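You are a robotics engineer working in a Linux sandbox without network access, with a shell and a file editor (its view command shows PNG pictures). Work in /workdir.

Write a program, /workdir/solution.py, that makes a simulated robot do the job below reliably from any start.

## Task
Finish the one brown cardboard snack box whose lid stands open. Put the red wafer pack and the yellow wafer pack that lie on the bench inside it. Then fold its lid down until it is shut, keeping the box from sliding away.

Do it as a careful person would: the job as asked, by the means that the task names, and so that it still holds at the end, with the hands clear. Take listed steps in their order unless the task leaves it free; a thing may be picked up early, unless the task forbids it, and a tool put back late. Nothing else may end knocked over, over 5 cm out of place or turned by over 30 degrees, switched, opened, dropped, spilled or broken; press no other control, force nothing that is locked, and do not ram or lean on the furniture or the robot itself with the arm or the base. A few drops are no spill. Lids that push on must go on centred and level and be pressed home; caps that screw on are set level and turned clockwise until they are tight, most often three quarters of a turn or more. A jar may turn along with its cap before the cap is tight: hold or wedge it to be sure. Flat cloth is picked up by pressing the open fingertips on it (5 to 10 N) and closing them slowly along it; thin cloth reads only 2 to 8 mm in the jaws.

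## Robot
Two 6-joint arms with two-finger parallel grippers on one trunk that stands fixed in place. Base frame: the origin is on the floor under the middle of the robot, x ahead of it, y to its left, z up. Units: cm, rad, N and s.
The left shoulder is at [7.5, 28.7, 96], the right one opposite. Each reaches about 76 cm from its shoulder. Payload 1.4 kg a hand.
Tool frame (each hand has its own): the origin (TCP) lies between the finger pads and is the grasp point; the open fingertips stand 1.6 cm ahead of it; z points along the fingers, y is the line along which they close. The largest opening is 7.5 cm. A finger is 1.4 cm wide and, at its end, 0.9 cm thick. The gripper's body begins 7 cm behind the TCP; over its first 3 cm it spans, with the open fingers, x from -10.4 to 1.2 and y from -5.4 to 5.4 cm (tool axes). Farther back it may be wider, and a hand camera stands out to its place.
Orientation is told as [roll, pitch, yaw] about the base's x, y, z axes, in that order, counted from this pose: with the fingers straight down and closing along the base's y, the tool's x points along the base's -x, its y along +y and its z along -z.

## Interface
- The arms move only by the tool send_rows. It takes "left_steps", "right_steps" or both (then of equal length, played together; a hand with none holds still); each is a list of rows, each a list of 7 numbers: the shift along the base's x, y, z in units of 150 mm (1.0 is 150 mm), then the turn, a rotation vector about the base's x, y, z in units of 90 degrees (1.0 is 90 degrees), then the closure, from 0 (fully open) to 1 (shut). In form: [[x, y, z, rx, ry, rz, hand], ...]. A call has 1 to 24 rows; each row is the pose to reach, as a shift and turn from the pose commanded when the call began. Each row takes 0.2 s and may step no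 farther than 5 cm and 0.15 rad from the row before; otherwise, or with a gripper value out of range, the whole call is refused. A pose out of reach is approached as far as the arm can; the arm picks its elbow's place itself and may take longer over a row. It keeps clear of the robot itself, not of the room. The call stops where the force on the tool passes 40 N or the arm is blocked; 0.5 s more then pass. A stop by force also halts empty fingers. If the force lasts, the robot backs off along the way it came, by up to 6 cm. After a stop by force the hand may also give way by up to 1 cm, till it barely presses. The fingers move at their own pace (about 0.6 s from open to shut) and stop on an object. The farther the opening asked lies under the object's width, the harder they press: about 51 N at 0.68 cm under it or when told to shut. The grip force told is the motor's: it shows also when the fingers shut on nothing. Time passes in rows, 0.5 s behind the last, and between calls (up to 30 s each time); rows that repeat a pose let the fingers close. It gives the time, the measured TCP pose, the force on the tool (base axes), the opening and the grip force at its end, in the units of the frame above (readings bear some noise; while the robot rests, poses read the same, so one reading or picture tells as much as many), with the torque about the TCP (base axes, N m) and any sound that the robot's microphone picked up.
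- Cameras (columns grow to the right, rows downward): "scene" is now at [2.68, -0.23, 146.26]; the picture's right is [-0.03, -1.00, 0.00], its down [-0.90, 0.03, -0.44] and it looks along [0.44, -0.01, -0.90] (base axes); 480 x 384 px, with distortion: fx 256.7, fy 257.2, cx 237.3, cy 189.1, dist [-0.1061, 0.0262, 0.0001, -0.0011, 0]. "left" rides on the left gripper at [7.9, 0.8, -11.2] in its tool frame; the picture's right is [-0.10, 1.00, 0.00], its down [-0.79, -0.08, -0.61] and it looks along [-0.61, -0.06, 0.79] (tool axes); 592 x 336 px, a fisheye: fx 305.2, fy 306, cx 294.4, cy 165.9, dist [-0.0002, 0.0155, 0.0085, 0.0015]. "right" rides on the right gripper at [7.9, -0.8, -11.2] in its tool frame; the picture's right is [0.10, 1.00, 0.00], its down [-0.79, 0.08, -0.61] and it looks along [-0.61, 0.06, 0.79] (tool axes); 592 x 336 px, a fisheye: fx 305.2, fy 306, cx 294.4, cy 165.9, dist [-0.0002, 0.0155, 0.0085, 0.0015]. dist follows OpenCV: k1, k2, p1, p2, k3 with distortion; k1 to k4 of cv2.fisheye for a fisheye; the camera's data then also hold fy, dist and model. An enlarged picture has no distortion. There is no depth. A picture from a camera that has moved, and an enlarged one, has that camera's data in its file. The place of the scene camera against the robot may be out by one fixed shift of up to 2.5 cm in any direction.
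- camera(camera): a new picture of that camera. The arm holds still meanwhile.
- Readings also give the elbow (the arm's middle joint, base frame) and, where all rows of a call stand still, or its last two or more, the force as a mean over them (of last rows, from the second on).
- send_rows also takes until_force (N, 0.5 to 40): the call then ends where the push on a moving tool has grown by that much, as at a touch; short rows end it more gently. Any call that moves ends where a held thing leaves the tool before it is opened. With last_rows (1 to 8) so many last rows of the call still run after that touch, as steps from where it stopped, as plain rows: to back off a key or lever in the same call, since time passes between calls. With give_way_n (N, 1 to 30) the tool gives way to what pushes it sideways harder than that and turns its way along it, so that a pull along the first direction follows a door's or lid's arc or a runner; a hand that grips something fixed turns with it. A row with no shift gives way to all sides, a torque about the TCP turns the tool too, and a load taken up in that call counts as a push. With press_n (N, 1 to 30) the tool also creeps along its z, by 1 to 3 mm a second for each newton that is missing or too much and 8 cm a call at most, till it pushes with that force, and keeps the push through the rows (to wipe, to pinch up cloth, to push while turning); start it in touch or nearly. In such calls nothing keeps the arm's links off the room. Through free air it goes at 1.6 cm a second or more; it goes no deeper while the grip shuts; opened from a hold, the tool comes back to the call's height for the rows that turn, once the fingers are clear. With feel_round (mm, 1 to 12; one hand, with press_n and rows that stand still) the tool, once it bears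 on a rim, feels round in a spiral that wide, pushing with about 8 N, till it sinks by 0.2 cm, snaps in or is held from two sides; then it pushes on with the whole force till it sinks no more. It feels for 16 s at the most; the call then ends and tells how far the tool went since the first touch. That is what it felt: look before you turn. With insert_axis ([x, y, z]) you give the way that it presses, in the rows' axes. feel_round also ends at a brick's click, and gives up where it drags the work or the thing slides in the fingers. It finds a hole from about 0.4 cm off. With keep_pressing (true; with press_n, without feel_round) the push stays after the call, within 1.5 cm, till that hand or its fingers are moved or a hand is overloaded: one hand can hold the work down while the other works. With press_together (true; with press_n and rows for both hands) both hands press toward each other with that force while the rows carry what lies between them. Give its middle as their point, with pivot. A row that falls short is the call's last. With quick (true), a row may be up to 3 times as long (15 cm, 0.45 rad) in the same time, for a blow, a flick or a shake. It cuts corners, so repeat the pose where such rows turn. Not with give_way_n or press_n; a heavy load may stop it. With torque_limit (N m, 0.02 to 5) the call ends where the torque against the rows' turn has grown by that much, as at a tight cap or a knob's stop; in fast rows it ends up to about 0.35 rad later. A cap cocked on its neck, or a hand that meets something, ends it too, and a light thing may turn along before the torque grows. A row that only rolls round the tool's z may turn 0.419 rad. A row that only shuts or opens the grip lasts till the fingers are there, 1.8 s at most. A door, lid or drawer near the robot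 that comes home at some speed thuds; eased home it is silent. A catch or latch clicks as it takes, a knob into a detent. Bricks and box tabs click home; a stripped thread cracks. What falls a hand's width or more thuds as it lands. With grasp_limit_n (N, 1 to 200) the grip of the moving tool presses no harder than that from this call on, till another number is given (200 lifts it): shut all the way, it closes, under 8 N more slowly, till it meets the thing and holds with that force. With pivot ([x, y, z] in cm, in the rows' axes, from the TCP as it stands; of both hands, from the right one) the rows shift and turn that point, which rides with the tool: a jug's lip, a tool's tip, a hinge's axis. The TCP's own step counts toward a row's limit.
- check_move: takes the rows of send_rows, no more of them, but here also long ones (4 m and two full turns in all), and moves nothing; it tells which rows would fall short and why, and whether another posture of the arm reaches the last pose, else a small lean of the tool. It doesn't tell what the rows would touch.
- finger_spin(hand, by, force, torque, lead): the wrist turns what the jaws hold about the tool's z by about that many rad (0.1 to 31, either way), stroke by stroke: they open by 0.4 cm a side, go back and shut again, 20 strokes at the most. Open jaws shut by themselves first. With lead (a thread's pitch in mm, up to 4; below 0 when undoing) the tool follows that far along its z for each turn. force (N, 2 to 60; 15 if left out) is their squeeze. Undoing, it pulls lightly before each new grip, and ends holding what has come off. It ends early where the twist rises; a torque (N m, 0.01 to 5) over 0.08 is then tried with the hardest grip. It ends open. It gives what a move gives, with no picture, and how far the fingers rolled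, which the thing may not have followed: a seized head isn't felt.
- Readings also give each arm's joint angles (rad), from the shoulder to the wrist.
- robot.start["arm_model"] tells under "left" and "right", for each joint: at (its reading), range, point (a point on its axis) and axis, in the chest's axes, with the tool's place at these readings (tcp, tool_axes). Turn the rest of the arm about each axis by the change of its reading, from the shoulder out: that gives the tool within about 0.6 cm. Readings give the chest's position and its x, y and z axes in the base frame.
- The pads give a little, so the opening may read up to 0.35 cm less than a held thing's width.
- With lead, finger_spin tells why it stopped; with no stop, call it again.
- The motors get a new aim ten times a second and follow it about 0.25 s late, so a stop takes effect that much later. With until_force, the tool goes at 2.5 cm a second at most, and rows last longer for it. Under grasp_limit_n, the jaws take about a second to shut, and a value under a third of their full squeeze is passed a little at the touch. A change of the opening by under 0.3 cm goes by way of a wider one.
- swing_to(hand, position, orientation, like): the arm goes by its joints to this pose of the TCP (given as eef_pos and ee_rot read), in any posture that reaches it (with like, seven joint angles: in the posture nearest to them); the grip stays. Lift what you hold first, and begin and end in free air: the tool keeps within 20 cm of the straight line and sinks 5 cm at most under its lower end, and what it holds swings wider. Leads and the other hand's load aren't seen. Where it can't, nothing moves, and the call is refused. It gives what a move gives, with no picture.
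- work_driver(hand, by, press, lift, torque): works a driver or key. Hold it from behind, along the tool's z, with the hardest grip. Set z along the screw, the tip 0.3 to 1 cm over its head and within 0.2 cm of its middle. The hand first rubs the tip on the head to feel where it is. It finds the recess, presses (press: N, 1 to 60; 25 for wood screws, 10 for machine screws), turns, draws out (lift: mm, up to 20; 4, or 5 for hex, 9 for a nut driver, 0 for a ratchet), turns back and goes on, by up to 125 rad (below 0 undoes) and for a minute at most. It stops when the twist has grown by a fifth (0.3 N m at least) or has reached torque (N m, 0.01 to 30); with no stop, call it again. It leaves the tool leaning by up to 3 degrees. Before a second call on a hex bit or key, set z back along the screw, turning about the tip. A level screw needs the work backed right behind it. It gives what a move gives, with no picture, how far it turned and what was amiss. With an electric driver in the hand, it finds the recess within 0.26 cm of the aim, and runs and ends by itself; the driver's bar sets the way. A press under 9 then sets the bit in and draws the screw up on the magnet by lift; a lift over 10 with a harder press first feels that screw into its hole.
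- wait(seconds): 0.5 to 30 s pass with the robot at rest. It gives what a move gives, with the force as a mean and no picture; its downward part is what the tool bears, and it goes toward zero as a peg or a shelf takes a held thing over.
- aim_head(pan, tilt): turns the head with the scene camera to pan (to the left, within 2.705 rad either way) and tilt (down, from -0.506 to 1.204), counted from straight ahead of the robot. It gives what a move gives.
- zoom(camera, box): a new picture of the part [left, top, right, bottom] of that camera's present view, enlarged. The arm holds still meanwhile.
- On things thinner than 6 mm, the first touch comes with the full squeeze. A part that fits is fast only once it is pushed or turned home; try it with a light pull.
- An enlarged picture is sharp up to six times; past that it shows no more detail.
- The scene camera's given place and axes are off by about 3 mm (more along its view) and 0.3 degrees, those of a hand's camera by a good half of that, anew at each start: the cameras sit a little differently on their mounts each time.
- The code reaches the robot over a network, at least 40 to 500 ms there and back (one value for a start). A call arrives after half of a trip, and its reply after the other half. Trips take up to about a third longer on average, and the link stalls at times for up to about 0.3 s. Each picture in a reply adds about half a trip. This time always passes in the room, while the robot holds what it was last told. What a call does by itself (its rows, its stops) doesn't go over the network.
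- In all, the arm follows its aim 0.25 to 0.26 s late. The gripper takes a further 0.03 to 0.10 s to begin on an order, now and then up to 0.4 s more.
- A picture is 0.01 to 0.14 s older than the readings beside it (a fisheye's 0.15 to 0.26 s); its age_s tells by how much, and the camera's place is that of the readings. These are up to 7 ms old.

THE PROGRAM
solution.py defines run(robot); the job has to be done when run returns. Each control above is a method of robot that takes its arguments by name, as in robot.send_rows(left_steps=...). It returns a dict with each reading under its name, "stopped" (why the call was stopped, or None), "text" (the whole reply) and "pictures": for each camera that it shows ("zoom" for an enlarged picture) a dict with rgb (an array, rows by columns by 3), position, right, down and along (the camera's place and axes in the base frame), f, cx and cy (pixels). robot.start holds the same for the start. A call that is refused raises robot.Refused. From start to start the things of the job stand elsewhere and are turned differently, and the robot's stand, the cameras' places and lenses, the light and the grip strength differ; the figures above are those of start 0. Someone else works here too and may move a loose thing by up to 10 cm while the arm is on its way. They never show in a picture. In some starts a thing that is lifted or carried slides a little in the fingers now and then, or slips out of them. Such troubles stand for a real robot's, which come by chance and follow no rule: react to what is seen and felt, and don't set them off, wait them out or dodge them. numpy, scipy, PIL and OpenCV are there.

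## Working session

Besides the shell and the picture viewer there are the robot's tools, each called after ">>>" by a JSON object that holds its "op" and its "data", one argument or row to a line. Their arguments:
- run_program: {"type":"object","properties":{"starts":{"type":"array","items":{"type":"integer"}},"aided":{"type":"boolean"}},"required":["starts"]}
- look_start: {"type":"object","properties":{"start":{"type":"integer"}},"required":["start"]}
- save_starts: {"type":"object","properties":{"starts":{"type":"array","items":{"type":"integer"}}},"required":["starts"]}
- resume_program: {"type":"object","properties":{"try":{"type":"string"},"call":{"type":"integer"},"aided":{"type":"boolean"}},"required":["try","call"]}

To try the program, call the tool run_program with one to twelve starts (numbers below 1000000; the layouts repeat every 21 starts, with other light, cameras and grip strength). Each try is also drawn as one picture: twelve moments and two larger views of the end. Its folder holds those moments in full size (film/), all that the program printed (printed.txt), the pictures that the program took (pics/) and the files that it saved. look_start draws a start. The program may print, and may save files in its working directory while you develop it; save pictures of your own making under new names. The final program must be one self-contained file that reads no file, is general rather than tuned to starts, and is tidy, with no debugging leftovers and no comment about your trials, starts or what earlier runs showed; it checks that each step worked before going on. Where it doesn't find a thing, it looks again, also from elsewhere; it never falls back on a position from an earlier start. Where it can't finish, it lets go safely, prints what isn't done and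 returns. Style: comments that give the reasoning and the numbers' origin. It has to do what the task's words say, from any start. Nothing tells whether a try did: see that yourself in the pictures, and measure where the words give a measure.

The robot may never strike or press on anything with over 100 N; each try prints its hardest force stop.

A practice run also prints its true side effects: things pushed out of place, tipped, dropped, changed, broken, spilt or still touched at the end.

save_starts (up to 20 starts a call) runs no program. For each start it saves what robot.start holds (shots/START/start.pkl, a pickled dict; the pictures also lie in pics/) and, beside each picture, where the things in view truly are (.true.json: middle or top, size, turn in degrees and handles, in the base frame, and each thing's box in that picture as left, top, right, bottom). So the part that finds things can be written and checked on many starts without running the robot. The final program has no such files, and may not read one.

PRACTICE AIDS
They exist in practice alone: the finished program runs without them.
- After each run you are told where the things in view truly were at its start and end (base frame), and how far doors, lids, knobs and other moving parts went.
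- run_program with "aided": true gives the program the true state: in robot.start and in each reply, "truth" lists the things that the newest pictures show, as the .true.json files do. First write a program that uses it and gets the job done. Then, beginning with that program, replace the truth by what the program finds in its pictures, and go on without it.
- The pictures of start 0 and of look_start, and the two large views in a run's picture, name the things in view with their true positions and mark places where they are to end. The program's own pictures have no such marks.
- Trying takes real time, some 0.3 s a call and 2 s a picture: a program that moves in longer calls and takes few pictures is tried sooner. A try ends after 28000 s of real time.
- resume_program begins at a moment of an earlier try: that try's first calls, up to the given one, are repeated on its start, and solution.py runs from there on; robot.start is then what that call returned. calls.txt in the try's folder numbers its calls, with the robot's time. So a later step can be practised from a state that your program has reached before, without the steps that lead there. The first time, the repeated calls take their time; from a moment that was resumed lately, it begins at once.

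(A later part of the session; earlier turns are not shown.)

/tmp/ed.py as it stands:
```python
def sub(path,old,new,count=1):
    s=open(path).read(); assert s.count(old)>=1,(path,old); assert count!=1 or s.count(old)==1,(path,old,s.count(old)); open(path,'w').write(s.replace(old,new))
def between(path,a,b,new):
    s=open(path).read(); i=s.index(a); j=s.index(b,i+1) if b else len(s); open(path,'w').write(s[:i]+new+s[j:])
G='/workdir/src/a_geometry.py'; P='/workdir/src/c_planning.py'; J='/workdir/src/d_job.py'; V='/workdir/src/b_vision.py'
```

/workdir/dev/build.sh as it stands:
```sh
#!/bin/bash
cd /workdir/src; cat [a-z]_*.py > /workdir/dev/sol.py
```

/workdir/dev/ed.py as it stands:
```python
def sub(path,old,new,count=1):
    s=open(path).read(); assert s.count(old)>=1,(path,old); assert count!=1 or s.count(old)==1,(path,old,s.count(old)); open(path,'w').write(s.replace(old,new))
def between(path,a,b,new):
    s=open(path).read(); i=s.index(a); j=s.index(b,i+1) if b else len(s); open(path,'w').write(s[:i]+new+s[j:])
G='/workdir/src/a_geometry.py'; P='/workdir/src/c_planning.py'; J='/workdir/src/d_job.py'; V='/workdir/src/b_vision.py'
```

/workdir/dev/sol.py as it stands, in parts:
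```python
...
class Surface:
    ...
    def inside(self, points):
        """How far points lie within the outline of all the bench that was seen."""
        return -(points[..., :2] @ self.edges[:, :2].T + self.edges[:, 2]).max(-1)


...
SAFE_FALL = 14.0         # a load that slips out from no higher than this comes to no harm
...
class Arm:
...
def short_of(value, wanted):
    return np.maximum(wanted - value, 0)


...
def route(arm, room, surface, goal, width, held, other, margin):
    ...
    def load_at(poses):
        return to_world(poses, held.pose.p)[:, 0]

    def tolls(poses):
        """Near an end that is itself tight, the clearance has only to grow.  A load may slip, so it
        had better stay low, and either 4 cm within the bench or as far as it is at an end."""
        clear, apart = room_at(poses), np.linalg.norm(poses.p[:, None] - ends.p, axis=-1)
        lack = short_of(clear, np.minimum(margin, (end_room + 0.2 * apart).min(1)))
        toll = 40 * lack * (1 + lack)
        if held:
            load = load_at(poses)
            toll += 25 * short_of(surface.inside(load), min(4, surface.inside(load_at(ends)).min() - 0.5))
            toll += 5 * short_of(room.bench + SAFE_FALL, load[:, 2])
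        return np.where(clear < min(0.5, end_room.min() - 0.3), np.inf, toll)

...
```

```bash
cd /workdir; cat dev/t23.py; sed -n 290,348p src/c_planning.py
```

```text
"""carry heights; plans are cached in /tmp/carry.pkl"""
from tp import *
import multiprocessing as mp,pickle,os
def cases(s):
    arms=[Arm('left'),Arm('right')]; room=layout(s); out=[]
    for colour in COLOURS:
        sc=costs_of_sides(arms,room,colour); p=direct_plan(arms,room,colour,sc)
        if not p: continue
        held=gripped(seat_after(p.grasp.pose,room.packs[colour])); r=room.without(colour)
        rel=release_in_box(p.grasp.arm,r,held,sc); out.append((s,colour,p.grasp.arm.side,r,shifted(p.grasp.pose,p.grasp.lift),rel.entry,held))
        room=room.having(colour,describe(room,colour,p,sc)[1])
    return out
import re,json,glob
def surf(s):
    S=Surface.__new__(Surface); S.edges=ConvexHull(np.array([[EDGE[s],-54],[EDGE[s],42],[74,42],[74,-54]])).equations; return S
EDGE=pickle.load(open('/tmp/edge.pkl','rb'))
def one(c):
    s,colour,side,room,start,entry,held=c; arm=Arm(side); arm.pose=start; o=Arm(OTHER[side]); t=time.time()
    q=route(arm,room,surf(s),entry,4.0,held,o.outline(Pose(BASE*[1,SIDE[o.side],1]+[17,16*SIDE[o.side],4],DOWN),7.5),3.0)
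    if q is None: return f'{s}{colour[0]} none'
    n=len(q); q=np.concatenate([np.linspace(a,b,12) for a,b in zip(q,q[1:])]); T=arm.tool(q); p=to_world(T,held.pose.p)[:,0]
    return f"{s}{colour[0]}:h{p[:,2].max()-71:.0f},l{np.linalg.norm(np.diff(p,axis=0),axis=1).sum():.0f},e{p[:,0].min()-EDGE[s]:.0f},c{arm.clearance(room,T,4.0,held)[np.minimum(*[np.linalg.norm(T.p-T.p[k],axis=1) for k in (0,-1)])>5].min():.1f},n{n},t{time.time()-t:.0f}"
if __name__=='__main__':
    with mp.Pool(2) as pool:
        if not os.path.exists('/tmp/carry.pkl'): pickle.dump(sum(pool.map(cases,range(21),1),[]),open('/tmp/carry.pkl','wb'))
        print('  '.join(pool.map(one,pickle.load(open('/tmp/carry.pkl','rb')),1)))
    R = turn(Y, -rad(44)) @ DOWN
    grasp = Pose(np.array([-1.5, 0, 0.1]), R)
    return [(arm, gripped(seat_after(grasp, Pose(0 * Z, np.eye(3))))) for arm in arms]


def costs_of_sides(arms, room, colour):
    """What the other pack will cost to put in, for each of the four sides that this one may take."""
    second = [c for c, pack in room.packs.items() if c != colour and not room.in_box(pack)]
    if not second:
        return np.zeros(4)
    able = [arm for arm in arms if grasps(arm, room, second[0])] or arms
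    costs = []
    for x, y, yaw in ((0, -2.7, 0), (0, 2.7, 0), (-3.4, 0, 90), (3.4, 0, 90)):
        first = compose(room.box.pose, Pose(np.array([x, y, FLOOR + PACK[2]]), turn(Z, rad(yaw))))
        later, cost = room.without(second[0]).having(colour, first), 8.0
        for arm, held in ideal_grips(able, later):
            release = release_in_box(arm, later, held, bound=cost)
            cost = release.cost if release else cost
        costs.append(cost)
    return np.array(costs) - min(costs)


def spot_landings(yaws):
    return np.zeros(len(yaws)), np.zeros(len(yaws)), np.asarray(yaws, float), np.zeros(len(yaws))


def relay_plan(arms, room, colour, spots, side_costs, bound=np.inf):
    """The cheapest way to move a pack to one of the spots, from which one grip takes it in, or None."""
    pack, others, best = room.packs[colour], room.without(colour), None
    k, skew = grid(np.arange(len(spots)), rad([0, -20, 20, -40, 40]))
    firsts = [grasp for arm in arms for grasp in grasps(arm, room, colour)[:6]]
    for second, ideal in ideal_grips(arms, others):
        release = release_in_box(second, others, ideal, side_costs, bound - RELAY_COST)
        if not release or not len(k):
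            continue
        laid = Pose(spots[k] + PACK[2] * Z, turn(Z, second.heading(spots[k].T) + skew))
        regrasp = compose(laid, invert(ideal.pose))
        costs = (RELAY_COST + release.cost + np.abs(skew) + 0.03 * np.linalg.norm(laid.p - pack.p, axis=1)
                 + 3 * short_of(second.reach(regrasp), 3) + short_of(second.clearance(others, regrasp, GRIP_OPENING), 3))
        for grasp in firsts:
            first, held = grasp.arm, gripped(seat_after(grasp.pose, pack))
            for flip in (0, np.pi):
                put = compose(Pose(laid.p, laid.R @ turn(Z, flip)), invert(held.pose))
                reach = np.minimum(first.reach(put), first.reach(shifted(put, ENTRY * Z)))
                totals = costs + 0.5 * grasp.cost + 3 * short_of(reach, 2)
                for i in np.argsort(totals)[:8]:
                    if totals[i] < bound and reach[i] > 1 and first.clearance(others, take(put, i), FULL_OPENING, held) > 2:
                        bound, best = totals[i], Plan(totals[i], grasp, Pose(spots[k[i]], laid.R[i]))
    return best


def grip_plan(arms, room, colour, spots, side_costs):
    plan = direct_plan(arms, room, colour, side_costs)
    return relay_plan(arms, room, colour, spots, side_costs, plan.cost if plan else np.inf) or plan


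def tool_turns(arm, point):
    """Many orientations for a hand that works near the point, and what their oddness costs."""
    swing, pitch, spin = grid(np.arange(-90, 91, 15), np.arange(10, 81, 10), np.arange(-100, 101, 25))
```

```bash
cd /workdir; sed -n 1,330p src/d_job.py
```

```text
# ------------------------------------------------------------------------------- the hands

SQUEEZE = 20.0           # N: ample for 25 g, and gentle on wafers
SHUT = rad(2.5)          # the lid's edge then stands 0.5 cm high at most
ROWS_PER_CALL = 24
TRIES = 9                # for each pack and the lid; a pack takes three if it is dragged and regripped
USUAL_LEAD = Pose(0.4 * Z, np.eye(3))    # an arm rests from 1.3 cm under its command to 0.5 over it


class Setback(Exception):
    """A step has not worked; the job goes on from a new look at the bench."""


def difference(a, b):
    """The distance and the angle between two poses."""
    return np.linalg.norm(a.p - b.p), np.linalg.norm(rotvec(a.R @ b.R.T))


def near(a, b):
    """Whether two poses differ by no more than a hand's readings stray between postures."""
    distance, angle = difference(a, b)
    return distance < 1.6 and angle < 0.15


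def like(pack, other):
    """A pack looks much the same turned over or end for end: the reading of it nearest to other."""
    turns = [pack.R * signs for signs in ((1, 1, 1), (-1, -1, 1), (1, -1, -1), (-1, 1, -1))]
    return Pose(pack.p, max(turns, key=lambda R: np.trace(R.T @ other.R)))


class Hand(Arm):
    """An arm that is driven and read, with its camera and what it holds."""

    def __init__(self, robot, side):
        super().__init__(side)
        self.robot = robot
        self.note(robot.start)
        self.command = self.reading
        self.lead = Pose(0 * Z, np.eye(3))      # how far the command must lead a soft arm
        self.closure = 0.0
        self.sighted = False                    # whether shift and slack have been measured
        self.colour = self.seat = None          # the pack in the jaws and its pose there
        self.origin = None                      # where that pack lay, and the pose it was lifted to
        picture = robot.start["pictures"][side]
        self.mount = compose(invert(self.reading), camera_of(picture))
        # This window enlarges to a square that runs from the palm to 9 degrees past the tool's z.
        rows, columns = picture["rgb"].shape[:2]
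        self.window = [int(0.17 * columns), 0, int(0.83 * columns), int(0.66 * rows)]

    def note(self, reply):
        angles = reply[self.side + "_ee_rot"]
        self.reading = Pose(np.array(reply[self.side + "_eef_pos"], float),
                            Rotation.from_euler("xyz", angles).as_matrix() @ DOWN)
        self.width = reply[self.side + "_width"]

    @property
    def pose(self):
        return self.from_reading(self.reading)

    @property
    def held(self):
        return self.seat and gripped(self.seat)

    def send(self, commands, **options):
        """Play poses, told like the readings, as one row each.

        Rows count from the pose last commanded.  A call that ends early leaves that near the reading.
        """
        for first in range(0, len(commands), ROWS_PER_CALL):
            part = commands[first:first + ROWS_PER_CALL]
            rows = [[*((a.p - self.command.p) / 15).tolist(),
                     *(rotvec(a.R @ self.command.R.T) / (np.pi / 2)).tolist(), self.closure] for a in part]
            reply = self.robot.send_rows(**{self.side + "_steps": rows}, **options)
            self.note(reply)
            self.command = part[-1]
            if reply["stopped"] or "out of reach" in reply["text"]:
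                self.command, self.lead = self.reading, USUAL_LEAD
                raise Setback(f"the {self.side} arm was stopped ({reply['stopped'] or 'out of reach'})")

    def within_reach(self, command):
        """A row that is out of reach would end its call."""
        return arm_at(self.side, joints_for(self.side, command)[0].clip(LOWEST + 0.02, HIGHEST - 0.02))[0]

    def follow(self, poses, steps):
        """Go straight from pose to pose, so many cm and at most 0.1 rad a row, and come to rest."""
        commands = [self.command]
        for pose, step in zip(poses, np.broadcast_to(steps, len(poses))):
            start, aim = commands[-1], self.to_reading(pose)
            aim = self.within_reach(Pose(aim.p + self.lead.p, self.lead.R @ aim.R))
            shift, swing = aim.p - start.p, rotvec(aim.R @ start.R.T)
            count = 1 + int(max(np.linalg.norm(shift) / step, np.linalg.norm(swing) / 0.1))
            commands += [self.within_reach(Pose(start.p + t * shift, rot(t * swing) @ start.R))
                         for t in np.arange(1, count + 1) / count]
        self.send(commands[1:] + commands[-1:])

    def settle(self, pose, step=1.2):
        """Go to a pose, and make up for sag and friction until the reading is within 2 mm of it."""
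        self.follow([pose], step)
        for _ in range(3):
            distance, angle = difference(pose, self.pose)
            if distance < 0.2 and angle < 0.025 or distance > 3:
                break
            # A lead of 2 cm presses with 12 N; what needs more is in the way.
            lead = self.lead.p + 0.8 * (pose.p - self.pose.p)
            self.lead = Pose(lead / max(1, np.linalg.norm(lead) / 2),
                             rot(0.6 * rotvec(pose.R @ self.pose.R.T).clip(-0.05, 0.05)) @ self.lead.R)
            self.follow([pose], step)
        if difference(pose, self.pose)[0] > 1.2:
            self.lead, self.sighted = USUAL_LEAD, False
            raise Setback(f"the {self.side} hand is held up on its way")

    def sweep(self, corners):
        """Turn the joints evenly from corner to corner, more slowly with a load."""
        step, poses = 3.2 if self.held is None else 2.4, []
        for a, b in zip(corners, corners[1:]):
            fine = self.tool(np.linspace(a, b, 9))
            length = np.linalg.norm(np.diff(fine.p, axis=0), axis=1).sum()
            count = int(np.ceil(max(length / step, np.abs(b - a).max() / 0.09) - 0.01))
            if count:
                way = self.tool(np.linspace(a, b, count + 1)[1:])
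                poses += [take(way, k) for k in (*range(count), -1)]     # a pause keeps the corner
        self.lead = USUAL_LEAD
        if poses:
            self.follow(poses, 4.5)

    def open_to(self, width):
        self.closure = float(np.clip(1 - width / FULL_OPENING, 0, 1))

    def work_jaws(self, width):
        """Under a limit the jaws take a second; the rows last longer than that."""
        self.open_to(width)
        self.send([self.command] * 6, grasp_limit_n=SQUEEZE)

    def holds(self):
        """The pads give 0.35 cm; shut on nothing, they read next to nothing."""
        return self.held is not None and abs(self.width - 2 * self.held.half[1]) < 0.7

    def look(self):
        """A view from the hand's camera, less the hand itself.  The picture also renews the reading."""
        picture = self.robot.zoom(camera=self.side, box=self.window)["pictures"]["zoom"]
        self.reading = compose(camera_of(picture), invert(self.mount))
        return View(picture, compose(self.pose, self.mount)).without(hand_solids(self.pose, self.width))

    def align(self, seen, known):
        """Take it for an error of the readings that a thing, known to be here, is seen there.

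        The turn is laid to the three wrist joints, so that it carries over to other postures.
        """
        true = compose(compose(known, invert(seen)), self.pose)
        turned = Pose(self.reading.p + (self.reading.R - true.R) @ WRIST, true.R)
        change = joints_for(self.side, turned)[0] - joints_for(self.side, self.reading)[0]
        self.slack = np.array([0, 0, 0, change[1:4].sum(), *change[4:]])
        self.shift = true.p - self.bent(self.reading, self.slack).p

    def parking(self):
        """Beside the trunk and higher than anything on the bench, out of the head camera's way."""
        return self.from_reading(Pose(BASE * [1, SIDE[self.side], 1] + [17, 16 * SIDE[self.side], 4], DOWN))


# --------------------------------------------------------------------------------- the job


class Job:
    def __init__(self, robot):
        self.robot = robot
        self.hands = [Hand(robot, side) for side in SIDE]
        self.room = self.surface = None
        self.overview = None     # the head camera's whole picture, by which enlargements are aimed
        self.stowed = {}         # packs that a hand has seen in the box, in the box's frame
        self.tries = Counter()

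    def other(self, hand):
        return self.hands[hand is self.hands[0]]

    # ---- seeing with the head

    def aim_head(self, pan, tilt):
        self.robot.aim_head(pan=pan, tilt=tilt)
        self.overview = self.robot.camera(camera="scene")["pictures"]["scene"]

    def behind_arms(self, view, hands):
        """The view less the arms, drawn 1.5 cm thicker than they are, and their loads."""
        angles = rad(np.arange(0, 360, 30))
        circle = np.column_stack([np.cos(angles), np.sin(angles)]) @ view.camera.R[:, :2].T
        solids = [centre + (radius + 1.5) * circle
                  for hand in hands for centre, radius in zip(*hand.outline(hand.pose, hand.width))
                  if to_local(view.camera, centre)[2] > radius]
        solids += [to_world(compose(hand.pose, hand.held.pose), corners(hand.held.half + 0.7))
                   for hand in hands if hand.held]
        return view.without(solids)

    def head_view(self, points):
        """An enlargement that holds the points; it gains nothing past six times."""
        whole = View(self.overview, camera_of(self.overview))
        size, pixels = np.array(whole.free.shape[::-1]), whole.project(points)
        half = size / 2 * np.clip(1.1 * (np.ptp(pixels, axis=0) / size).max(), 1 / 6, 1)
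        middle = np.clip((pixels.min(0) + pixels.max(0)) / 2, half, size - half)
        window = [int(value) for value in (*(middle - half), *(middle + half))]
        picture = self.robot.zoom(camera="scene", box=window)["pictures"]["zoom"]
        return self.behind_arms(View(picture, camera_of(picture)), self.hands)

    def bench_view(self):
        bench = self.room.bench if self.room else BENCH_GUESS
        return self.head_view(np.column_stack(grid(*zip(WORK_LOW, WORK_HIGH), (bench, bench + 10))))

    def box_view(self, box):
        """Takes in the lid both as it is thought to stand and fully open."""
        points = np.concatenate([box_shape(angle).faces.reshape(-1, 3) for angle in (box.lid, LID_OPEN)])
        return self.head_view(to_world(box.pose, 1.1 * points))

    def measure_box(self, box):
        """The box and its lid's angle from an enlargement, if it stands within 2 cm of box."""
        view = self.box_view(box)
        spread = BOX_SPREAD if self.room is None else (3, 3, 0.05, *BOX_SPREAD[3:])
        fit = fit_nearby(view, box_shape(box.lid), box.pose, 2.0, spread)
        if fit.count < 100:
            return None
        for _ in range(2):
            lid = measure_lid(view, Box(fit.pose, box.lid))
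            fit = fit_edges(view, box_shape(lid), fit.pose, spread, (5, 3, 2, 2), box.pose)
        if fit.score < GOOD_FIT:
            return None
        place = np.append(fit.pose.p[:2], self.room.bench if self.room else fit.pose.p[2])
        return Box(Pose(place, turn(Z, yaw_of(fit.pose.R))), lid)

    def find_box(self):
        """Look for the box where it was, then on the whole bench.  Tells whether it was found."""
        box = self.room and self.measure_box(self.room.box)
        if not box:
            view = self.bench_view()
            tries = ([(lid, self.room.bench) for lid in (self.room.box.lid, LID_OPEN, rad(90))] if self.room
                     else [(LID_OPEN, BENCH_GUESS + more) for more in (0, -7, 7)])
            for lid, bench in dict.fromkeys(tries):
                guess = search_box(view, lid, bench)
                box = guess and self.measure_box(Box(guess.pose, lid))
                if box:
                    break
        if box:
            self.room = Room(box, self.room.packs if self.room else {})
            for colour, pack in self.stowed.items():
                self.room = self.room.having(colour, compose(box.pose, pack))
        return bool(box)

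    def watch_box(self):
        """Make sure, as far as the arms let the head see it, that box and lid have not been moved."""
        box = self.room.box
        view = self.box_view(box)
        fit = fit_edges(view, box_shape(box.lid), box.pose, (1, 1, 0.05, *BOX_SPREAD[3:]), (6, 4, 2, 2))
        distance, angle = difference(fit.pose, box.pose)
        if fit.count > 120 and (fit.score < GOOD_FIT - 0.05 or distance > 0.8 or angle > 0.08):
            raise Setback("the box is not where it was")
        if abs(measure_lid(view, Box(fit.pose, box.lid)) - box.lid) > rad(6):
            raise Setback("the lid is not where it was")

    def survey(self):
        """Clear the view and find the box and the packs anew."""
        if self.room and any(difference(hand.pose, hand.parking())[0] > 5 for hand in self.hands):
            self.find_box()                             # the way out has to go round it
        for hand in self.hands:
            if not hand.holds():
                hand.colour = hand.seat = None
            self.park(hand)
        # The head moves the camera a little as it turns, and so shows the bench from elsewhere.
        for pan, tilt in ((0.0, 0.95), (0.3, 0.8), (-0.3, 1.1)):
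            if pan or not self.overview or abs(self.overview["along"][1]) > 0.1:
                self.aim_head(pan, tilt)
            if self.find_box():
                return self.find_packs()
        self.withdraw()                                 # an arm with a load may be hiding it
        raise Setback("the box cannot be found")

    def find_packs(self):
        """A pack that a hand has seen in the box counts as in it until the head sees it outside."""
        box, view, packs = self.room.box, self.bench_view(), {}
        around = view.without([to_world(box.pose, 1.1 * box_shape(0).faces.reshape(-1, 3))])
        for colour in set(COLOURS) - {hand.colour for hand in self.hands}:
            stowed = colour in self.stowed
            fits = [find_pack(self.head_view(middle + corners(np.array([7, 7, 2]))), colour, box)
                    for _, middle in blobs_on_bench(around if stowed else view, colour, self.room.bench)]
            fit = max(filter(None, fits), key=lambda fit: fit.score, default=None)
            if fit and not (stowed and (fit.score < 0.8 or self.room.over_floor(fit.pose))):
                packs[colour] = fit.pose
                self.stowed.pop(colour, None)
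            elif stowed:
                packs[colour] = compose(box.pose, self.stowed[colour])
        self.room = Room(box, packs)
        if not any(hand.held for hand in self.hands):   # an arm with a load hides much of the bench
            self.surface = Surface(view, box, packs.values())

    # ---- moving about, and seeing with the hands

    def travel(self, hand, goal, margin=3.0):
        other = self.other(hand)
        width = max(hand.width, FULL_OPENING * (1 - hand.closure))
        corners = route(hand, self.room, self.surface, goal, width, hand.held, other.outline(other.pose, other.width),
                        margin if hand.sighted else margin + 3)
        if corners is None:
            raise Setback(f"the {hand.side} arm has no free way")
        hand.sweep(corners)

    def park(self, hand):
        """Take the hand out of the head camera's way.  With a load it stays low over the bench."""
        goal = hand.parking()
        if hand.held:
            places = [shifted(hand.origin[1], up * Z) for up in (0, 6, 12, 18)]
            goal = max(places, key=lambda pose: min(hand.clearance(self.room, pose, hand.width, hand.held), 2.5))
        if difference(hand.pose, goal)[0] > 3:
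            if self.room:
                self.travel(hand, goal, 4.0)
            else:                                       # the hands begin well above the bench
                hand.follow([goal], 3.2)

    def sight_box(self, hand, view):
        """Measure the errors of the hand's readings against the box.  Tells whether that worked.

        At first they add up the head camera's 2.5 cm and the hand's 2 cm and 6 degrees; later only
        what a change of posture does to them.
        """
        span, shift, twist = (2.0, 0.5, 0.02) if hand.sighted else (6.5, 2.5, 0.07)
        box, view = self.room.box, self.behind_arms(view, [self.other(hand)])
        if hand.seat:
            view = view.without([to_world(compose(hand.pose, hand.seat), corners(PACK + 0.2))])
        fit = fit_nearby(view, box_shape(box.lid), box.pose, span, (shift,) * 3 + (twist,) * 3, hand.pose.p)
        if fit.count < 60:                              # too little is in sight to tell either way
            return False
        # From close by the card's thickness blurs the fit; one that bears out the last may be poorer.
        hand.sighted = fit.score > GOOD_FIT - 0.08 * (hand.sighted and near(fit.pose, box.pose))
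        if hand.sighted:
```

```bash
cd /workdir; sed -n 330,620p src/d_job.py
```

```text
        if hand.sighted:
            hand.align(fit.pose, box.pose)
        return hand.sighted

    def visit_box(self, hand, colour=None):
        """Look at the box from above, from up to three places, until it is measured and, if a colour
        is named, that pack is seen in it or clearly seen elsewhere.  Returns the pack's best fit."""
        hand.open_to(FULL_OPENING)
        fits, seen = [], False
        for pose in box_looks(hand, self.room, 3.5 if hand.sighted else 6.5):
            self.travel(hand, pose)
            view = hand.look()
            self.watch_box()
            if not (hand.sighted and self.sight_box(hand, view) or self.sight_box(hand, view)):
                continue
            seen, view.camera = True, compose(hand.pose, hand.mount)
            # In the box a pack may lie on the other.
            fit = colour and find_pack(view, colour, self.room.box, (0, 2 * PACK[2]), 0.4, 0.03)
            fits += [fit] if fit else []
            if not colour or fit and fit.score > (0.75 if self.room.in_box(fit.pose) else SURE_PACK):
                break
        if not seen:
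            raise Setback(f"the {hand.side} hand does not see the box")
        return max(fits, key=lambda fit: fit.score + 0.1 * self.room.in_box(fit.pose), default=None)

    def planned(self, make, hands_of):
        """Make a plan.  The errors of a hand's readings shift its reach by centimetres, so a hand that
        the plan needs, or that may yet make one possible, first measures them and the plan is made anew."""
        while True:
            plan = make()
            hand = next((h for h in self.hands if not h.sighted and (not plan or h in hands_of(plan))), None)
            if not hand:
                return plan
            self.park(self.other(hand))
            self.visit_box(hand)

    def look_for(self, hand, colour):
        """Look into and round the box for a pack.  Tells whether it was found."""
        fit = self.visit_box(hand, colour)
        if fit:
            self.room = self.room.having(colour, fit.pose)
            if self.room.in_box(fit.pose):
                self.stowed[colour] = compose(invert(self.room.box.pose), fit.pose)
        return bool(fit)

    def sight_pack(self, hand, colour):
        """Measure the pack with the hand's camera, and note its place."""
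        known = self.room.packs[colour]
        height = max(to_world(known, corners(PACK))[:, 2].min() - self.room.bench, 0)
        fit = find_pack(hand.look(), colour, self.room.box, height + np.array([0, -0.8, 0.8]), 0.7, 0.025, known)
        known = fit and like(known, fit.pose)
        if not fit or fit.score < 0.8 and not near(fit.pose, known):
            raise Setback(f"the {colour} pack is not where it was")
        # A slight tilt is more likely the hand's error than the pack's.
        swing = rotvec(fit.pose.R @ known.R.T)
        level = np.hypot(*swing[:2]) < 0.12
        self.room = self.room.having(colour, Pose(fit.pose.p, turn(Z, swing[2]) @ known.R) if level else fit.pose)

    def sight_load(self, hand, view):
        """Make sure that the pack is still held, and measure how it sits between the jaws."""
        if not hand.holds():
            raise Setback(f"the {hand.colour} pack has slipped out")
        view = copy.copy(view)
        view.camera = hand.mount
        fit = find_held(view, hand.colour, hand.seat)
        if fit:
            hand.seat = fit.pose

    # ---- the packs

    def fetch(self, colour, grasp):
        """Grip the pack, steering by the hand's camera on the way down, and lift it.

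        Returns False if the pack lies so differently that it needs a new plan.
        """
        hand, planned, pose = grasp.arm, self.room.packs[colour], grasp.pose
        self.park(self.other(hand))
        hand.open_to(GRIP_OPENING)
        self.travel(hand, backed(pose, HOVER))
        self.watch_box()
        try:
            for back in (3.0, 0.0, 0.0):
                self.sight_pack(hand, colour)
                pack = self.room.packs[colour]
                planned = like(planned, pack)
                followed = compose(pack, compose(invert(planned), grasp.pose))
                if not near(pack, planned) or hand.reach(followed) < 0.4:
                    return False
                pose = followed
                hand.settle(backed(pose, back))
            hand.work_jaws(0)
            hand.seat = seat_after(hand.pose, pack)
            if not hand.holds():
                hand.seat = None
                hand.work_jaws(GRIP_OPENING)
                raise Setback(f"the grip on the {colour} pack has failed")
            hand.colour, hand.origin = colour, (pack, shifted(pose, grasp.lift))
            self.room = self.room.without(colour)
            hand.follow([shifted(pose, 0.8 * Z), shifted(pose, grasp.lift)], 1.0)
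        finally:
            if not hand.seat:
                hand.follow([backed(pose, HOVER)], 1.5)
        self.sight_load(hand, hand.look())
        return True

    def drag(self, colour):
        """Slide a pack that no hand can grip out into the open."""
        plan = self.planned(lambda: drag_plan(self.hands, self.room, colour, self.surface), lambda plan: [plan.arm])
        if not plan:
            raise Setback(f"the {colour} pack lies where no hand can get at it")
        _, hand, touch, step = plan
        self.park(self.other(hand))
        hand.open_to(0)
        self.approach(hand, over(touch))
        press = shifted(touch, -1.2 * Z)                # about 7 N, and still short of the bench
        hand.follow([touch, press, shifted(press, step), shifted(touch, step), shifted(over(touch), step)], 0.7)

    def let_go(self, hand, release):
        """Lower the pack from the entry, open the jaws a little and draw them out the same way."""
        try:
            hand.settle(release.entry)
            hand.settle(release.pose, 1.0)
            if not hand.holds():
                raise Setback(f"the {hand.colour} pack has slipped out")
            hand.work_jaws(2 * hand.held.half[1] + RELEASE_GAP)
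            hand.colour = hand.seat = None
        finally:
            hand.follow([release.entry], 1.2)

    def put_in_box(self, hand, side_costs):
        """Returns False, with the pack still held, if the hand cannot line it up with the box."""
        colour = hand.colour
        for _ in range(4):
            release, planned = release_in_box(hand, self.room, hand.held, side_costs), hand.seat
            if not release:
                break
            self.travel(hand, release.entry)
            view = hand.look()
            self.sight_load(hand, view)
            self.watch_box()
            self.sight_box(hand, view)
            if not hand.sighted:                        # a better view is too high up to take a load to
                break
            # The plan stands if it is still in reach and the pack has slid less than the clearance allows.
            distance, angle = difference(like(hand.seat, planned), planned)
            if distance + 0.5 * PACK[0] * angle < 0.6 and hand.reach(stack([release.entry, release.pose])).min() > 0.4:
                self.let_go(hand, release)
                if not self.look_for(hand, colour):
                    raise Setback(f"the {colour} pack is not to be seen in the box")
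                return True
        return False

    def put_on_bench(self, hand, spot=None):
        """Lay the pack on the spot, else where it came from, else on the nearest bare place that serves."""
        pack = hand.origin[0]
        places = sorted(self.surface.spots, key=lambda place: np.linalg.norm(place - pack.p))[:60:3]
        frames = [Pose(np.append(place[:2], self.room.bench), turn(Z, yaw_of(pack.R))) for place in [pack.p] + places]
        for frame in filter(None, [spot] + frames):
            release = best_release(hand, self.room, hand.held, frame, spot_landings(rad([0, -15, 15])), 5.0)
            if release:
                self.travel(hand, release.entry)
                return self.let_go(hand, release)
        raise Setback(f"the {hand.colour} pack cannot be put down")

    def pick_up(self, colour, side_costs):
        """Plan a grip and make it, anew if the hand finds the pack elsewhere.  Returns the plan, if any."""
        for _ in range(4):
            plan = self.planned(lambda: grip_plan(self.hands, self.room, colour, self.surface.spots, side_costs),
                                lambda plan: [plan.grasp.arm])
            if not plan or self.fetch(colour, plan.grasp):
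                return plan
        raise Setback(f"the {colour} pack does not keep its place")

    def stow(self, colour):
        """One step toward having this pack in the box."""
        hand = next((hand for hand in self.hands if hand.colour == colour), None)
        if not hand and (colour not in self.room.packs or self.room.over_floor(self.room.packs[colour])):
            # The head does not see it, or only over the box's wall: the hands have to look.
            for looker in self.hands:
                if self.look_for(looker, colour):
                    break
                self.park(looker)
            else:
                raise Setback(f"the {colour} pack cannot be found")
            if colour in self.stowed:
                return
        side_costs = costs_of_sides(self.hands, self.room, colour)
        if not hand:
            plan = self.pick_up(colour, side_costs)
            if not plan:
                return self.drag(colour)
            hand = plan.grasp.arm
            if plan.spot:
                return self.put_on_bench(hand, plan.spot)
        if not self.put_in_box(hand, side_costs):
            self.put_on_bench(hand)

    # ---- the lid

    def fold_lid(self):
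        """One stroke of one hand from behind the lid, while the other stops the box from sliding."""
        plan = self.planned(lambda: stroke_plan(self.hands, self.room), lambda plan: [plan.pusher, plan.holder])
        if not plan:
            raise Setback("no hand can get behind the lid")
        pusher, holder, box = plan.pusher, plan.holder, self.room.box
        for hand in self.hands:
            self.park(hand)
            hand.open_to(0)
        if holder:
            self.approach(holder, before_stop(box, plan.stop))
            holder.settle(shifted(plan.stop, -0.5 * box.pose.R[:, 1]), 0.8)     # not to push the box itself
        poses, slants = push_poses(box, plan.R, plan.touch, plan.angles)
        poses = [take(poses, k) for k in range(len(plan.angles))]
        before, behind = way_behind(box, poses[0], slants[0])
        self.approach(pusher, before)
        pusher.settle(behind)
        # The last 20 degrees go slowly, to ease the lid home.
        steps = np.where(plan.angles < rad(15), 0.12, 1.0)
        pusher.follow(poses[:plan.leave + 1], steps[:plan.leave + 1])
        self.room = self.room.with_lid(plan.angles[plan.leave])
        if holder and plan.leave + 1 < len(poses):
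            holder.follow([before_stop(box, plan.stop)], 1.2)
            self.park(holder)
        # Going 0.8 cm farther than the shut lid presses its crease home with about 5 N.
        press = shifted(poses[-1], -0.8 * Z * (plan.angles[-1] == 0))
        pusher.follow(poses[plan.leave + 1:] + [press], np.append(steps[plan.leave + 1:], 0.15))
        self.room = self.room.with_lid(plan.angles[-1])
        pusher.follow(way_behind(self.room.box, poses[-1], slants[-1])[::-1], 1.0)
        if holder and plan.leave + 1 == len(poses):
            holder.follow([before_stop(box, plan.stop)], 1.2)

    def approach(self, hand, pose):
        self.travel(hand, pose)
        view = hand.look()
        self.watch_box()
        self.sight_box(hand, view)
        if not hand.sighted:
            raise Setback(f"the {hand.side} hand is not where it is thought to be")
        hand.settle(pose)

    # ---- the whole

    def undone(self):
        left = [f"the {colour} pack is not in the box" for colour in COLOURS if colour not in self.stowed]
        return left if self.room and self.room.box.lid < SHUT else left + ["the lid is not shut"]

    def next_step(self):
        """The colour of the pack to see to, the one in a hand first, or "lid" once both are in."""
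        loose = [hand.colour for hand in self.hands if hand.held]
        loose = loose or [colour for colour in COLOURS if colour not in self.stowed]
        return min(loose or ["lid"], key=lambda step: self.tries[step] // 3)

    def work(self):
        """Look, do the next step that is wanting, and look again, until none is or one is hopeless."""
        while self.tries["look"] < TRIES:
            step = "look"
            try:
                self.survey()
                step = self.next_step()
                if not self.undone() or self.tries[step] == TRIES:
                    return
                self.tries[step] += 1
                if step == "lid":
                    self.fold_lid()
                else:
                    self.stow(step)
            except (Setback, self.robot.Refused) as trouble:
                self.tries["look"] += step == "look"
                print(f"Looking again: {trouble}.")

    def withdraw(self):
        for hand in self.hands:
            try:
                if hand.holds():
                    self.put_on_bench(hand)
                self.park(hand)
            except (Setback, self.robot.Refused) as trouble:
                print(f"Could not withdraw: {trouble}.")


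def run(robot):
    job = Job(robot)
    job.work()
    job.withdraw()
    undone = job.undone()
    print("Not done: " + "; ".join(undone) + "." if undone else "Both packs are in the box and its lid is shut.")
```

```bash
cd /workdir/dev; export OMP_NUM_THREADS=1 OPENBLAS_NUM_THREADS=1; python3 - <<'E'
from ed import *
sub(P,"""            toll += 25 * short_of(surface.inside(load), min(4, surface.inside(load_at(ends)).min() - 0.5))
            toll += 5 * short_of(room.bench + SAFE_FALL, load[:, 2])
""","""            out = short_of(surface.inside(load), min(4, surface.inside(load_at(ends)).min() - 0.5))
            toll += 15 * out * (1 + out) + 5 * short_of(room.bench + SAFE_FALL, load[:, 2])
""")
E
bash build.sh; time python3 t23.py
```

```text
0r:h16,l48,e8,c2.7,n4,t10  0y:h14,l36,e5,c3.7,n3,t3  1r:h26,l49,e-2,c1.6,n4,t3  1y:h13,l24,e7,c3.3,n3,t2  2r:h23,l44,e3,c2.3,n5,t8  2y:h15,l33,e4,c2.8,n4,t3  3r:h14,l30,e10,c3.3,n3,t1  3y:h26,l54,e-1,c1.9,n6,t2  4r:h24,l44,e3,c2.5,n5,t6  4y:h14,l26,e4,c3.0,n5,t1  5r:h25,l74,e4,c2.6,n4,t3  5y:h11,l28,e4,c2.6,n3,t1  6r:h14,l29,e9,c3.9,n3,t2  6y:h22,l59,e9,c3.4,n4,t5  7r:h20,l66,e4,c2.7,n5,t6  7y:h12,l29,e4,c2.6,n4,t6  8r:h11,l32,e4,c2.6,n3,t1  8y:h25,l73,e7,c2.5,n4,t5  9r:h27,l70,e7,c2.5,n4,t8  9y:h14,l23,e9,c3.9,n3,t0  10r:h23,l63,e4,c2.5,n5,t10  10y:h11,l22,e12,c2.6,n3,t1  11r:h11,l27,e3,c3.2,n3,t0  11y:h13,l50,e4,c2.9,n5,t3  12r:h16,l71,e3,c1.9,n5,t24  12y:h12,l30,e3,c3.3,n3,t1  13r:h15,l41,e3,c2.4,n5,t7  13y:h11,l38,e1,c2.9,n3,t3  14r:h12,l25,e-1,c3.2,n3,t0  14y:h26,l56,e5,c2.4,n5,t2  15r:h19,l46,e3,c2.3,n4,t4  15y:h15,l41,e4,c2.3,n4,t4  16r:h14,l34,e7,c3.0,n3,t2  16y:h21,l64,e4,c3.2,n6,t4  17y:h11,l19,e15,c2.8,n3,t0  18r:h12,l43,e9,c3.2,n3,t1  18y:h13,l26,e12,c2.8,n4,t1  19r:h26,l52,e5,c2.7,n5,t6  19y:h12,l36,e4,c2.3,n4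,t2  20r:h16,l38,e3,c2.7,n5,t4  20y:h13,l29,e9,c2.4,n3,t3
real	1m19.995s
user	2m18.231s
sys	0m16.610s
```

```bash
cd /workdir; cat src/b_vision.py | sed -n 1,250p
```

```text
# ---------------------------------------------------------------------------------- vision

# Where things are sought: the stretch of bench that the arms can work on.
WORK_LOW, WORK_HIGH = np.array([32.0, -54.0]), np.array([78.0, 44.0])
BENCH_GUESS = 72.0       # only starts the search; the box's size in the picture tells the height
GOOD_FIT = 0.47          # share of a model's edges found: right fits reach 0.6, wrong ones 0.4
LIKELY_PACK, SURE_PACK = 0.6, 0.95       # scores of a pack's fit: right ones reach 1.0 in a clear view

Shape = namedtuple("Shape", "faces points tangents")
Fit = namedtuple("Fit", "score count pose")


def block_faces(half):
    """The faces at -x, +x, -y, +y, -z and +z, with their corners anticlockwise from outside."""
    return corners(half)[[[0, 1, 3, 2], [4, 6, 7, 5], [0, 4, 5, 1], [2, 3, 7, 6], [0, 2, 6, 4], [1, 5, 7, 3]]]


def shape_of(faces, lines=(), step=0.5):
    """Faces, and points every so many cm along their edges and along further lines."""
    edges = {tuple(sorted((tuple(face[k - 1]), tuple(face[k])))) for face in faces for k in range(4)}
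    points, tangents = [], []
    for a, b in np.array(sorted(edges) + list(lines)):
        count = int(np.linalg.norm(b - a) / step)
        points.append(a + np.outer((np.arange(count) + 0.5) / count, b - a))
        tangents.append(np.tile(unit(b - a), (count, 1)))
    return Shape(faces, np.concatenate(points), np.concatenate(tangents))


def lid_faces(angle):
    """The lid's top, its front flap and its two side flaps."""
    half = np.array([LID_X, LID_LENGTH / 2, FLAP / 2])
    return to_world(lid_frame(angle), block_faces(half)[[0, 1, 2, 5]] - half * [0, 1, 1])


def box_shape(lid):
    tray = block_faces(np.array([BOX_X, BOX_Y, BOX_H / 2]))[:5] + BOX_H / 2 * Z
    return shape_of(np.concatenate([tray, lid_faces(lid)]))


def face_patches(faces, step):
    """The middles of small patches that tile the faces, and their normals times their areas."""
    middles, normals = [], []
    for corner, a, _, b in faces:
        counts = [max(2, round(np.linalg.norm(end - corner) / step)) for end in (a, b)]
        s, t = grid(*[(np.arange(n) + 0.5) / n for n in counts])
        middles.append(corner + np.outer(s, a - corner) + np.outer(t, b - corner))
        normals.append(np.tile(np.cross(a - corner, b - corner) / len(s), (len(s), 1)))
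    return np.concatenate(middles), np.concatenate(normals)


PACK_SHAPE = shape_of(block_faces(PACK), [[(s * PACK[0], STRIPE, PACK[2]) for s in (-1, 1)]], 0.3)
PACK_PATCHES = face_patches(PACK_SHAPE.faces, 0.5)
SHAKES = np.random.default_rng(0).normal(size=(10, 6))
WALL_POINTS = face_patches(box_shape(0).faces[:4], 1.0)[0] * [ROOM_X / BOX_X, ROOM_Y / BOX_Y, 1]


def hidden(eye, points, faces):
    """Which of the points lie behind one of the faces."""
    corner, a, b = faces[:, 0], faces[:, 1] - faces[:, 0], faces[:, 3] - faces[:, 0]
    normals, rays = np.cross(a, b), points - eye
    t = ((corner - eye) * normals).sum(1) / (rays @ normals.T + 1e-9)
    hits = eye + t[..., None] * rays[:, None] - corner
    within = [np.abs((hits * e).sum(-1) / (e * e).sum(-1) - 0.5) < 0.5 for e in (a, b)]
    nearer = (t > 0) & ((1 - t) * np.linalg.norm(rays, axis=1)[:, None] > 0.02)
    return (nearer & within[0] & within[1]).any(1)


def camera_of(picture):
    axes = np.column_stack([picture[name] for name in ("right", "down", "along")])
    return Pose(np.asarray(picture["position"], float), rot(rotvec(axes)))


class View:
    """An enlarged (so undistorted) picture, taken by a camera with the given pose in the room."""

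    def __init__(self, picture, camera):
        self.camera, self.f = camera, picture["f"]
        self.centre = np.array([picture["cx"], picture["cy"]])
        # Logarithms make contrast and colour independent of the light; the 12 tames dark grain.
        logs = np.log(cv2.GaussianBlur(picture["rgb"].astype(np.float32), (0, 0), 0.9) + 12)
        hues = logs[..., :2] - logs[..., 1:]
        grey = hues[np.linalg.norm(hues, axis=2) < 0.15]       # the bench tells the colour cast
        self.redness, self.yellowness = np.moveaxis(hues - (np.median(grey, 0) if len(grey) else 0), 2, 0)
        self.tones = np.dstack([logs.mean(2), 1.5 * self.redness, 1.5 * self.yellowness])
        self.free = np.pad(np.ones(np.subtract(logs.shape[:2], 8), bool), 4)
        self.depth = np.full(self.free.shape, np.inf, np.float32)      # how far each pixel sees

    def project(self, points):
        local = to_local(self.camera, points)
        return self.centre + self.f * local[..., :2] / np.maximum(local[..., 2:], 0.5)

    def on_level(self, pixel, height):
        ray = self.camera.R @ np.append((pixel - self.centre) / self.f, 1)
        return self.camera.p + ray * (height - self.camera.p[2]) / min(ray[2], -1e-3)

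    def index(self, pixels):
        """Rows and columns; pixels outside the picture fall on its border, which is never free."""
        columns, rows = np.moveaxis(np.rint(pixels).astype(int), -1, 0)
        return rows.clip(0, self.free.shape[0] - 1), columns.clip(0, self.free.shape[1] - 1)

    def without(self, solids):
        """The view less what some convex solids, each given by its corners, cover."""
        covered = np.zeros(self.free.shape, np.uint8)
        for solid in solids:
            if to_local(self.camera, solid)[:, 2].max() > 0.5:
                cv2.fillConvexPoly(covered, cv2.convexHull(np.rint(self.project(solid)).astype(np.int32)), 1)
        view = copy.copy(self)
        view.free = self.free & (cv2.dilate(covered, np.ones((7, 7), np.uint8)) == 0)
        return view

    def behind(self, faces):
        """The view with some faces, 3 pixels wider for the doubt in their place, hiding what is beyond."""
        rows, columns = np.indices(self.free.shape)
        rays = np.dstack([(np.dstack([columns, rows]) - self.centre) / self.f, np.ones(rows.shape)])
        view = copy.copy(self)
        for face in faces:
            local = to_local(self.camera, face)
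            normal = np.cross(local[1] - local[0], local[3] - local[0])
            depth = (local[0] @ normal / (rays @ normal + 1e-9)).clip(local[:, 2].min(), local[:, 2].max())
            view.depth = np.where(self.without([face]).free, view.depth, np.minimum(view.depth, depth + 0.5))
        return view

    def shows(self, points):
        index, depth = self.index(self.project(points)), to_local(self.camera, points)[..., 2]
        return self.free[index] & (depth > 2) & (depth < self.depth[index])

    def coloured(self, colour):
        """The limits lie between the (redness, yellowness) measured on the red pack (1.0, -0.3), the
        yellow one (0.2, 1.0), the orange mat (0.5, 0.5) and card (0.12 to 0.25, 0.16 to 0.45).  Print
        and glare pale a pack toward (0, 0); pale pixels count where they join strong ones."""
        r, y = self.redness, self.yellowness
        if colour == "card":
            return self.free & (r > 0.04) & (r < 0.37) & (y > 0.06) & (y < 0.65)
        pale, strong = {"red": ((r > 0.17) & (y < 0.3 * r) & (y < 0.1), r > 0.35),
                        "yellow": ((y > 0.2) & (r > -0.1) & (r < 0.4 * np.minimum(y, 1)), y > 0.5 + r)}[colour]
        labels = cv2.connectedComponents((self.free & pale).astype(np.uint8), connectivity=4)[1]
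        return np.isin(labels, labels[self.free & pale & strong])

    def edge_maps(self):
        """For each of eight directions, how clear an edge across it runs near each pixel."""
        dx, dy = cv2.Sobel(self.tones, -1, 1, 0) / 8, cv2.Sobel(self.tones, -1, 0, 1) / 8
        maps = []
        for c, s in ((np.cos(a), np.sin(a)) for a in np.arange(8) * np.pi / 8):
            slope = np.linalg.norm(dx * c + dy * s, axis=2) - np.linalg.norm(dy * c - dx * s, axis=2)
            strength = edge_strength(slope).astype(np.float32)
            maps.append(cv2.GaussianBlur(cv2.dilate(strength, np.ones((3, 3))), (0, 0), 2.0))
        return np.dstack(maps)

    def edges_in_sight(self, shape, pose):
        """The model's edge points that the picture can show, their pixels and normals there."""
        points = to_world(pose, shape.points)
        pixels = self.project(points)
        along = unit(self.project(points + 0.05 * shape.tangents @ pose.R.T) - pixels + 1e-9)
        seen = self.shows(points) & ~hidden(to_local(pose, self.camera.p), shape.points, shape.faces)
        return points[seen], pixels[seen], (along[:, ::-1] * [-1, 1])[seen]

    def edge_scores(self, shape, pose, shifts):
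        """How well the model's edges lie on edges of the picture after each of some small shifts."""
        points, _, normals = self.edges_in_sight(shape, pose)
        direction = np.rint(np.arctan2(normals[:, 1], normals[:, 0]) * 8 / np.pi).astype(int) % 8
        index = self.index(self.project(points + shifts[:, None]))
        return (self.edge_maps[(*index, direction)] * self.free[index]).sum(1) / max(len(points), 20)

    def nearest_edges(self, pixels, normals, reach):
        """How many pixels along each normal the likeliest edge lies, and its strength."""
        steps = np.arange(-reach - 1.5, reach + 1.6, 0.5)
        spots = (pixels[:, None, None] + steps[:, None, None] * normals[:, None, None]
                 + np.linspace(-3, 3, 5)[:, None] * (normals[:, ::-1] * [1, -1])[:, None, None])
        tones = cv2.remap(self.tones, spots.reshape(len(pixels), -1, 2).astype(np.float32), None,
                          cv2.INTER_LINEAR, borderMode=cv2.BORDER_REPLICATE).reshape(*spots.shape[:3], 3)
        # A true edge has the same slope on five neighbouring normals; grain and print have not.
        slopes = tones[:, 2:] - tones[:, :-2]
        mean = slopes.mean(2)
        slope = (np.linalg.norm(mean, axis=-1)
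                 - 0.5 * np.linalg.norm(slopes - mean[:, :, None], axis=-1).mean(2))
        before, here, after = slope[:, :-2], slope[:, 1:-1], slope[:, 2:]
        strength = edge_strength(here) * ((here >= after) & (here > before))
        offset = steps[2:-2] + np.clip(0.25 * (after - before) / np.maximum(2 * here - after - before, 1e-6),
                                       -0.25, 0.25)
        best = np.arange(len(pixels)), (strength * np.exp(-0.5 * (offset / reach) ** 2)).argmax(1)
        return offset[best], strength[best]


def edge_strength(slope):
    """From 0 to 1; half at 2.5 % a pixel, the faint step between two faces of card."""
    slope = np.maximum(slope, 0)
    return slope / (slope + 0.025)


def fit_edges(view, shape, pose, spread, reaches, expected=None, pivot=None):
    """Move a model until its edges lie on those of the picture, sought ever fewer pixels away.

    spread: how far its shifts and its turns (about the pivot) are thought to stray from expected.
    """
    expected = expected or pose
    pivot = to_local(expected, expected.p if pivot is None else pivot)
    doubt = np.diag(np.asarray(spread, float) ** -2)
    for reach in reaches:
        points, pixels, normals = view.edges_in_sight(shape, pose)
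        if len(points) < 20:
            return Fit(0.0, len(points), pose)
        offsets, strength = view.nearest_edges(pixels, normals, reach)
        centre = to_world(pose, pivot)[0]
        by_shift = np.column_stack([((view.project(points + 0.01 * e) - pixels) * normals).sum(1) / 0.01
                                    for e in (X, Y, Z)])
        rates = np.hstack([by_shift, np.cross(points - centre, by_shift)])
        strayed = np.append(centre - to_world(expected, pivot)[0], rotvec(pose.R @ expected.R.T))
        step = np.zeros(6)
        for _ in range(4):                              # least squares that discount outliers
            weights = (strength / (1 + ((offsets - rates @ step) / (0.35 * reach)) ** 2) / (0.5 * reach)) ** 2
            step = np.linalg.solve((rates.T * weights) @ rates + doubt,
                                   (rates.T * weights) @ offsets - doubt @ strayed)
        R = rot(step[3:]) @ pose.R
        pose = Pose(centre + step[:3] - R @ pivot, R)
    return Fit(np.mean(strength * np.exp(-0.5 * (offsets - rates @ step) ** 2)), len(points), pose)


def best_fit(fits):
    """A fit to few edge points is discounted: they are easily matched by chance."""
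    return max(fits, key=lambda fit: fit.score * fit.count / (fit.count + 30))


def fit_nearby(view, shape, expected, span, spread, pivot=None):
    """Fit a model that may lie up to span cm across the line of sight from where it is expected, and
    half as far along it.  A fit draws in from 1 cm and 0.04 rad off, which spaces the first guesses."""
    ray = expected.p + 5 * Z - view.camera.p
    across = unit(np.cross(ray, view.camera.R[:, 1]))
    steps = np.linspace(-span, span, min(33, 1 + 2 * int(span * view.f / np.linalg.norm(ray) / 3 + 1)))
    a, b = grid(steps, steps)
    shifts = np.outer(a, across) + np.outer(b, np.cross(unit(ray), across))
    twists = [t for t in itertools.product((0, -0.055, 0.055), repeat=3) if np.count_nonzero(t) in (0, 2)]
    guesses = []
    for depth, twist in itertools.product(np.arange(-(span // 3), span // 3 + 1), twists if spread[3] > 0.04 else twists[:1]):
        pose = Pose(expected.p + 2 * depth * unit(ray), rot(twist) @ expected.R)
        scores = view.edge_scores(shape, pose, shifts).reshape(len(steps), -1)
        peaks = np.flatnonzero(scores >= maximum_filter(scores, 5))
        guesses += [(scores.flat[k], shifted(pose, shifts[k])) for k in peaks]
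    guesses.sort(key=lambda guess: -guess[0])
    return best_fit([fit_edges(view, shape, pose, spread, (16, 12, 10, 7, 5, 3, 3, 2, 2), expected, pivot)
                     for _, pose in guesses[:int(2 * span)]])


# How a thing may stray as the head camera sees it: it stands level, and the camera's axes are good
# to 0.3 degrees.  The bench's height is open until the box is found.
BOX_SPREAD = (3, 3, 5, 0.006, 0.006, 0.2)
```

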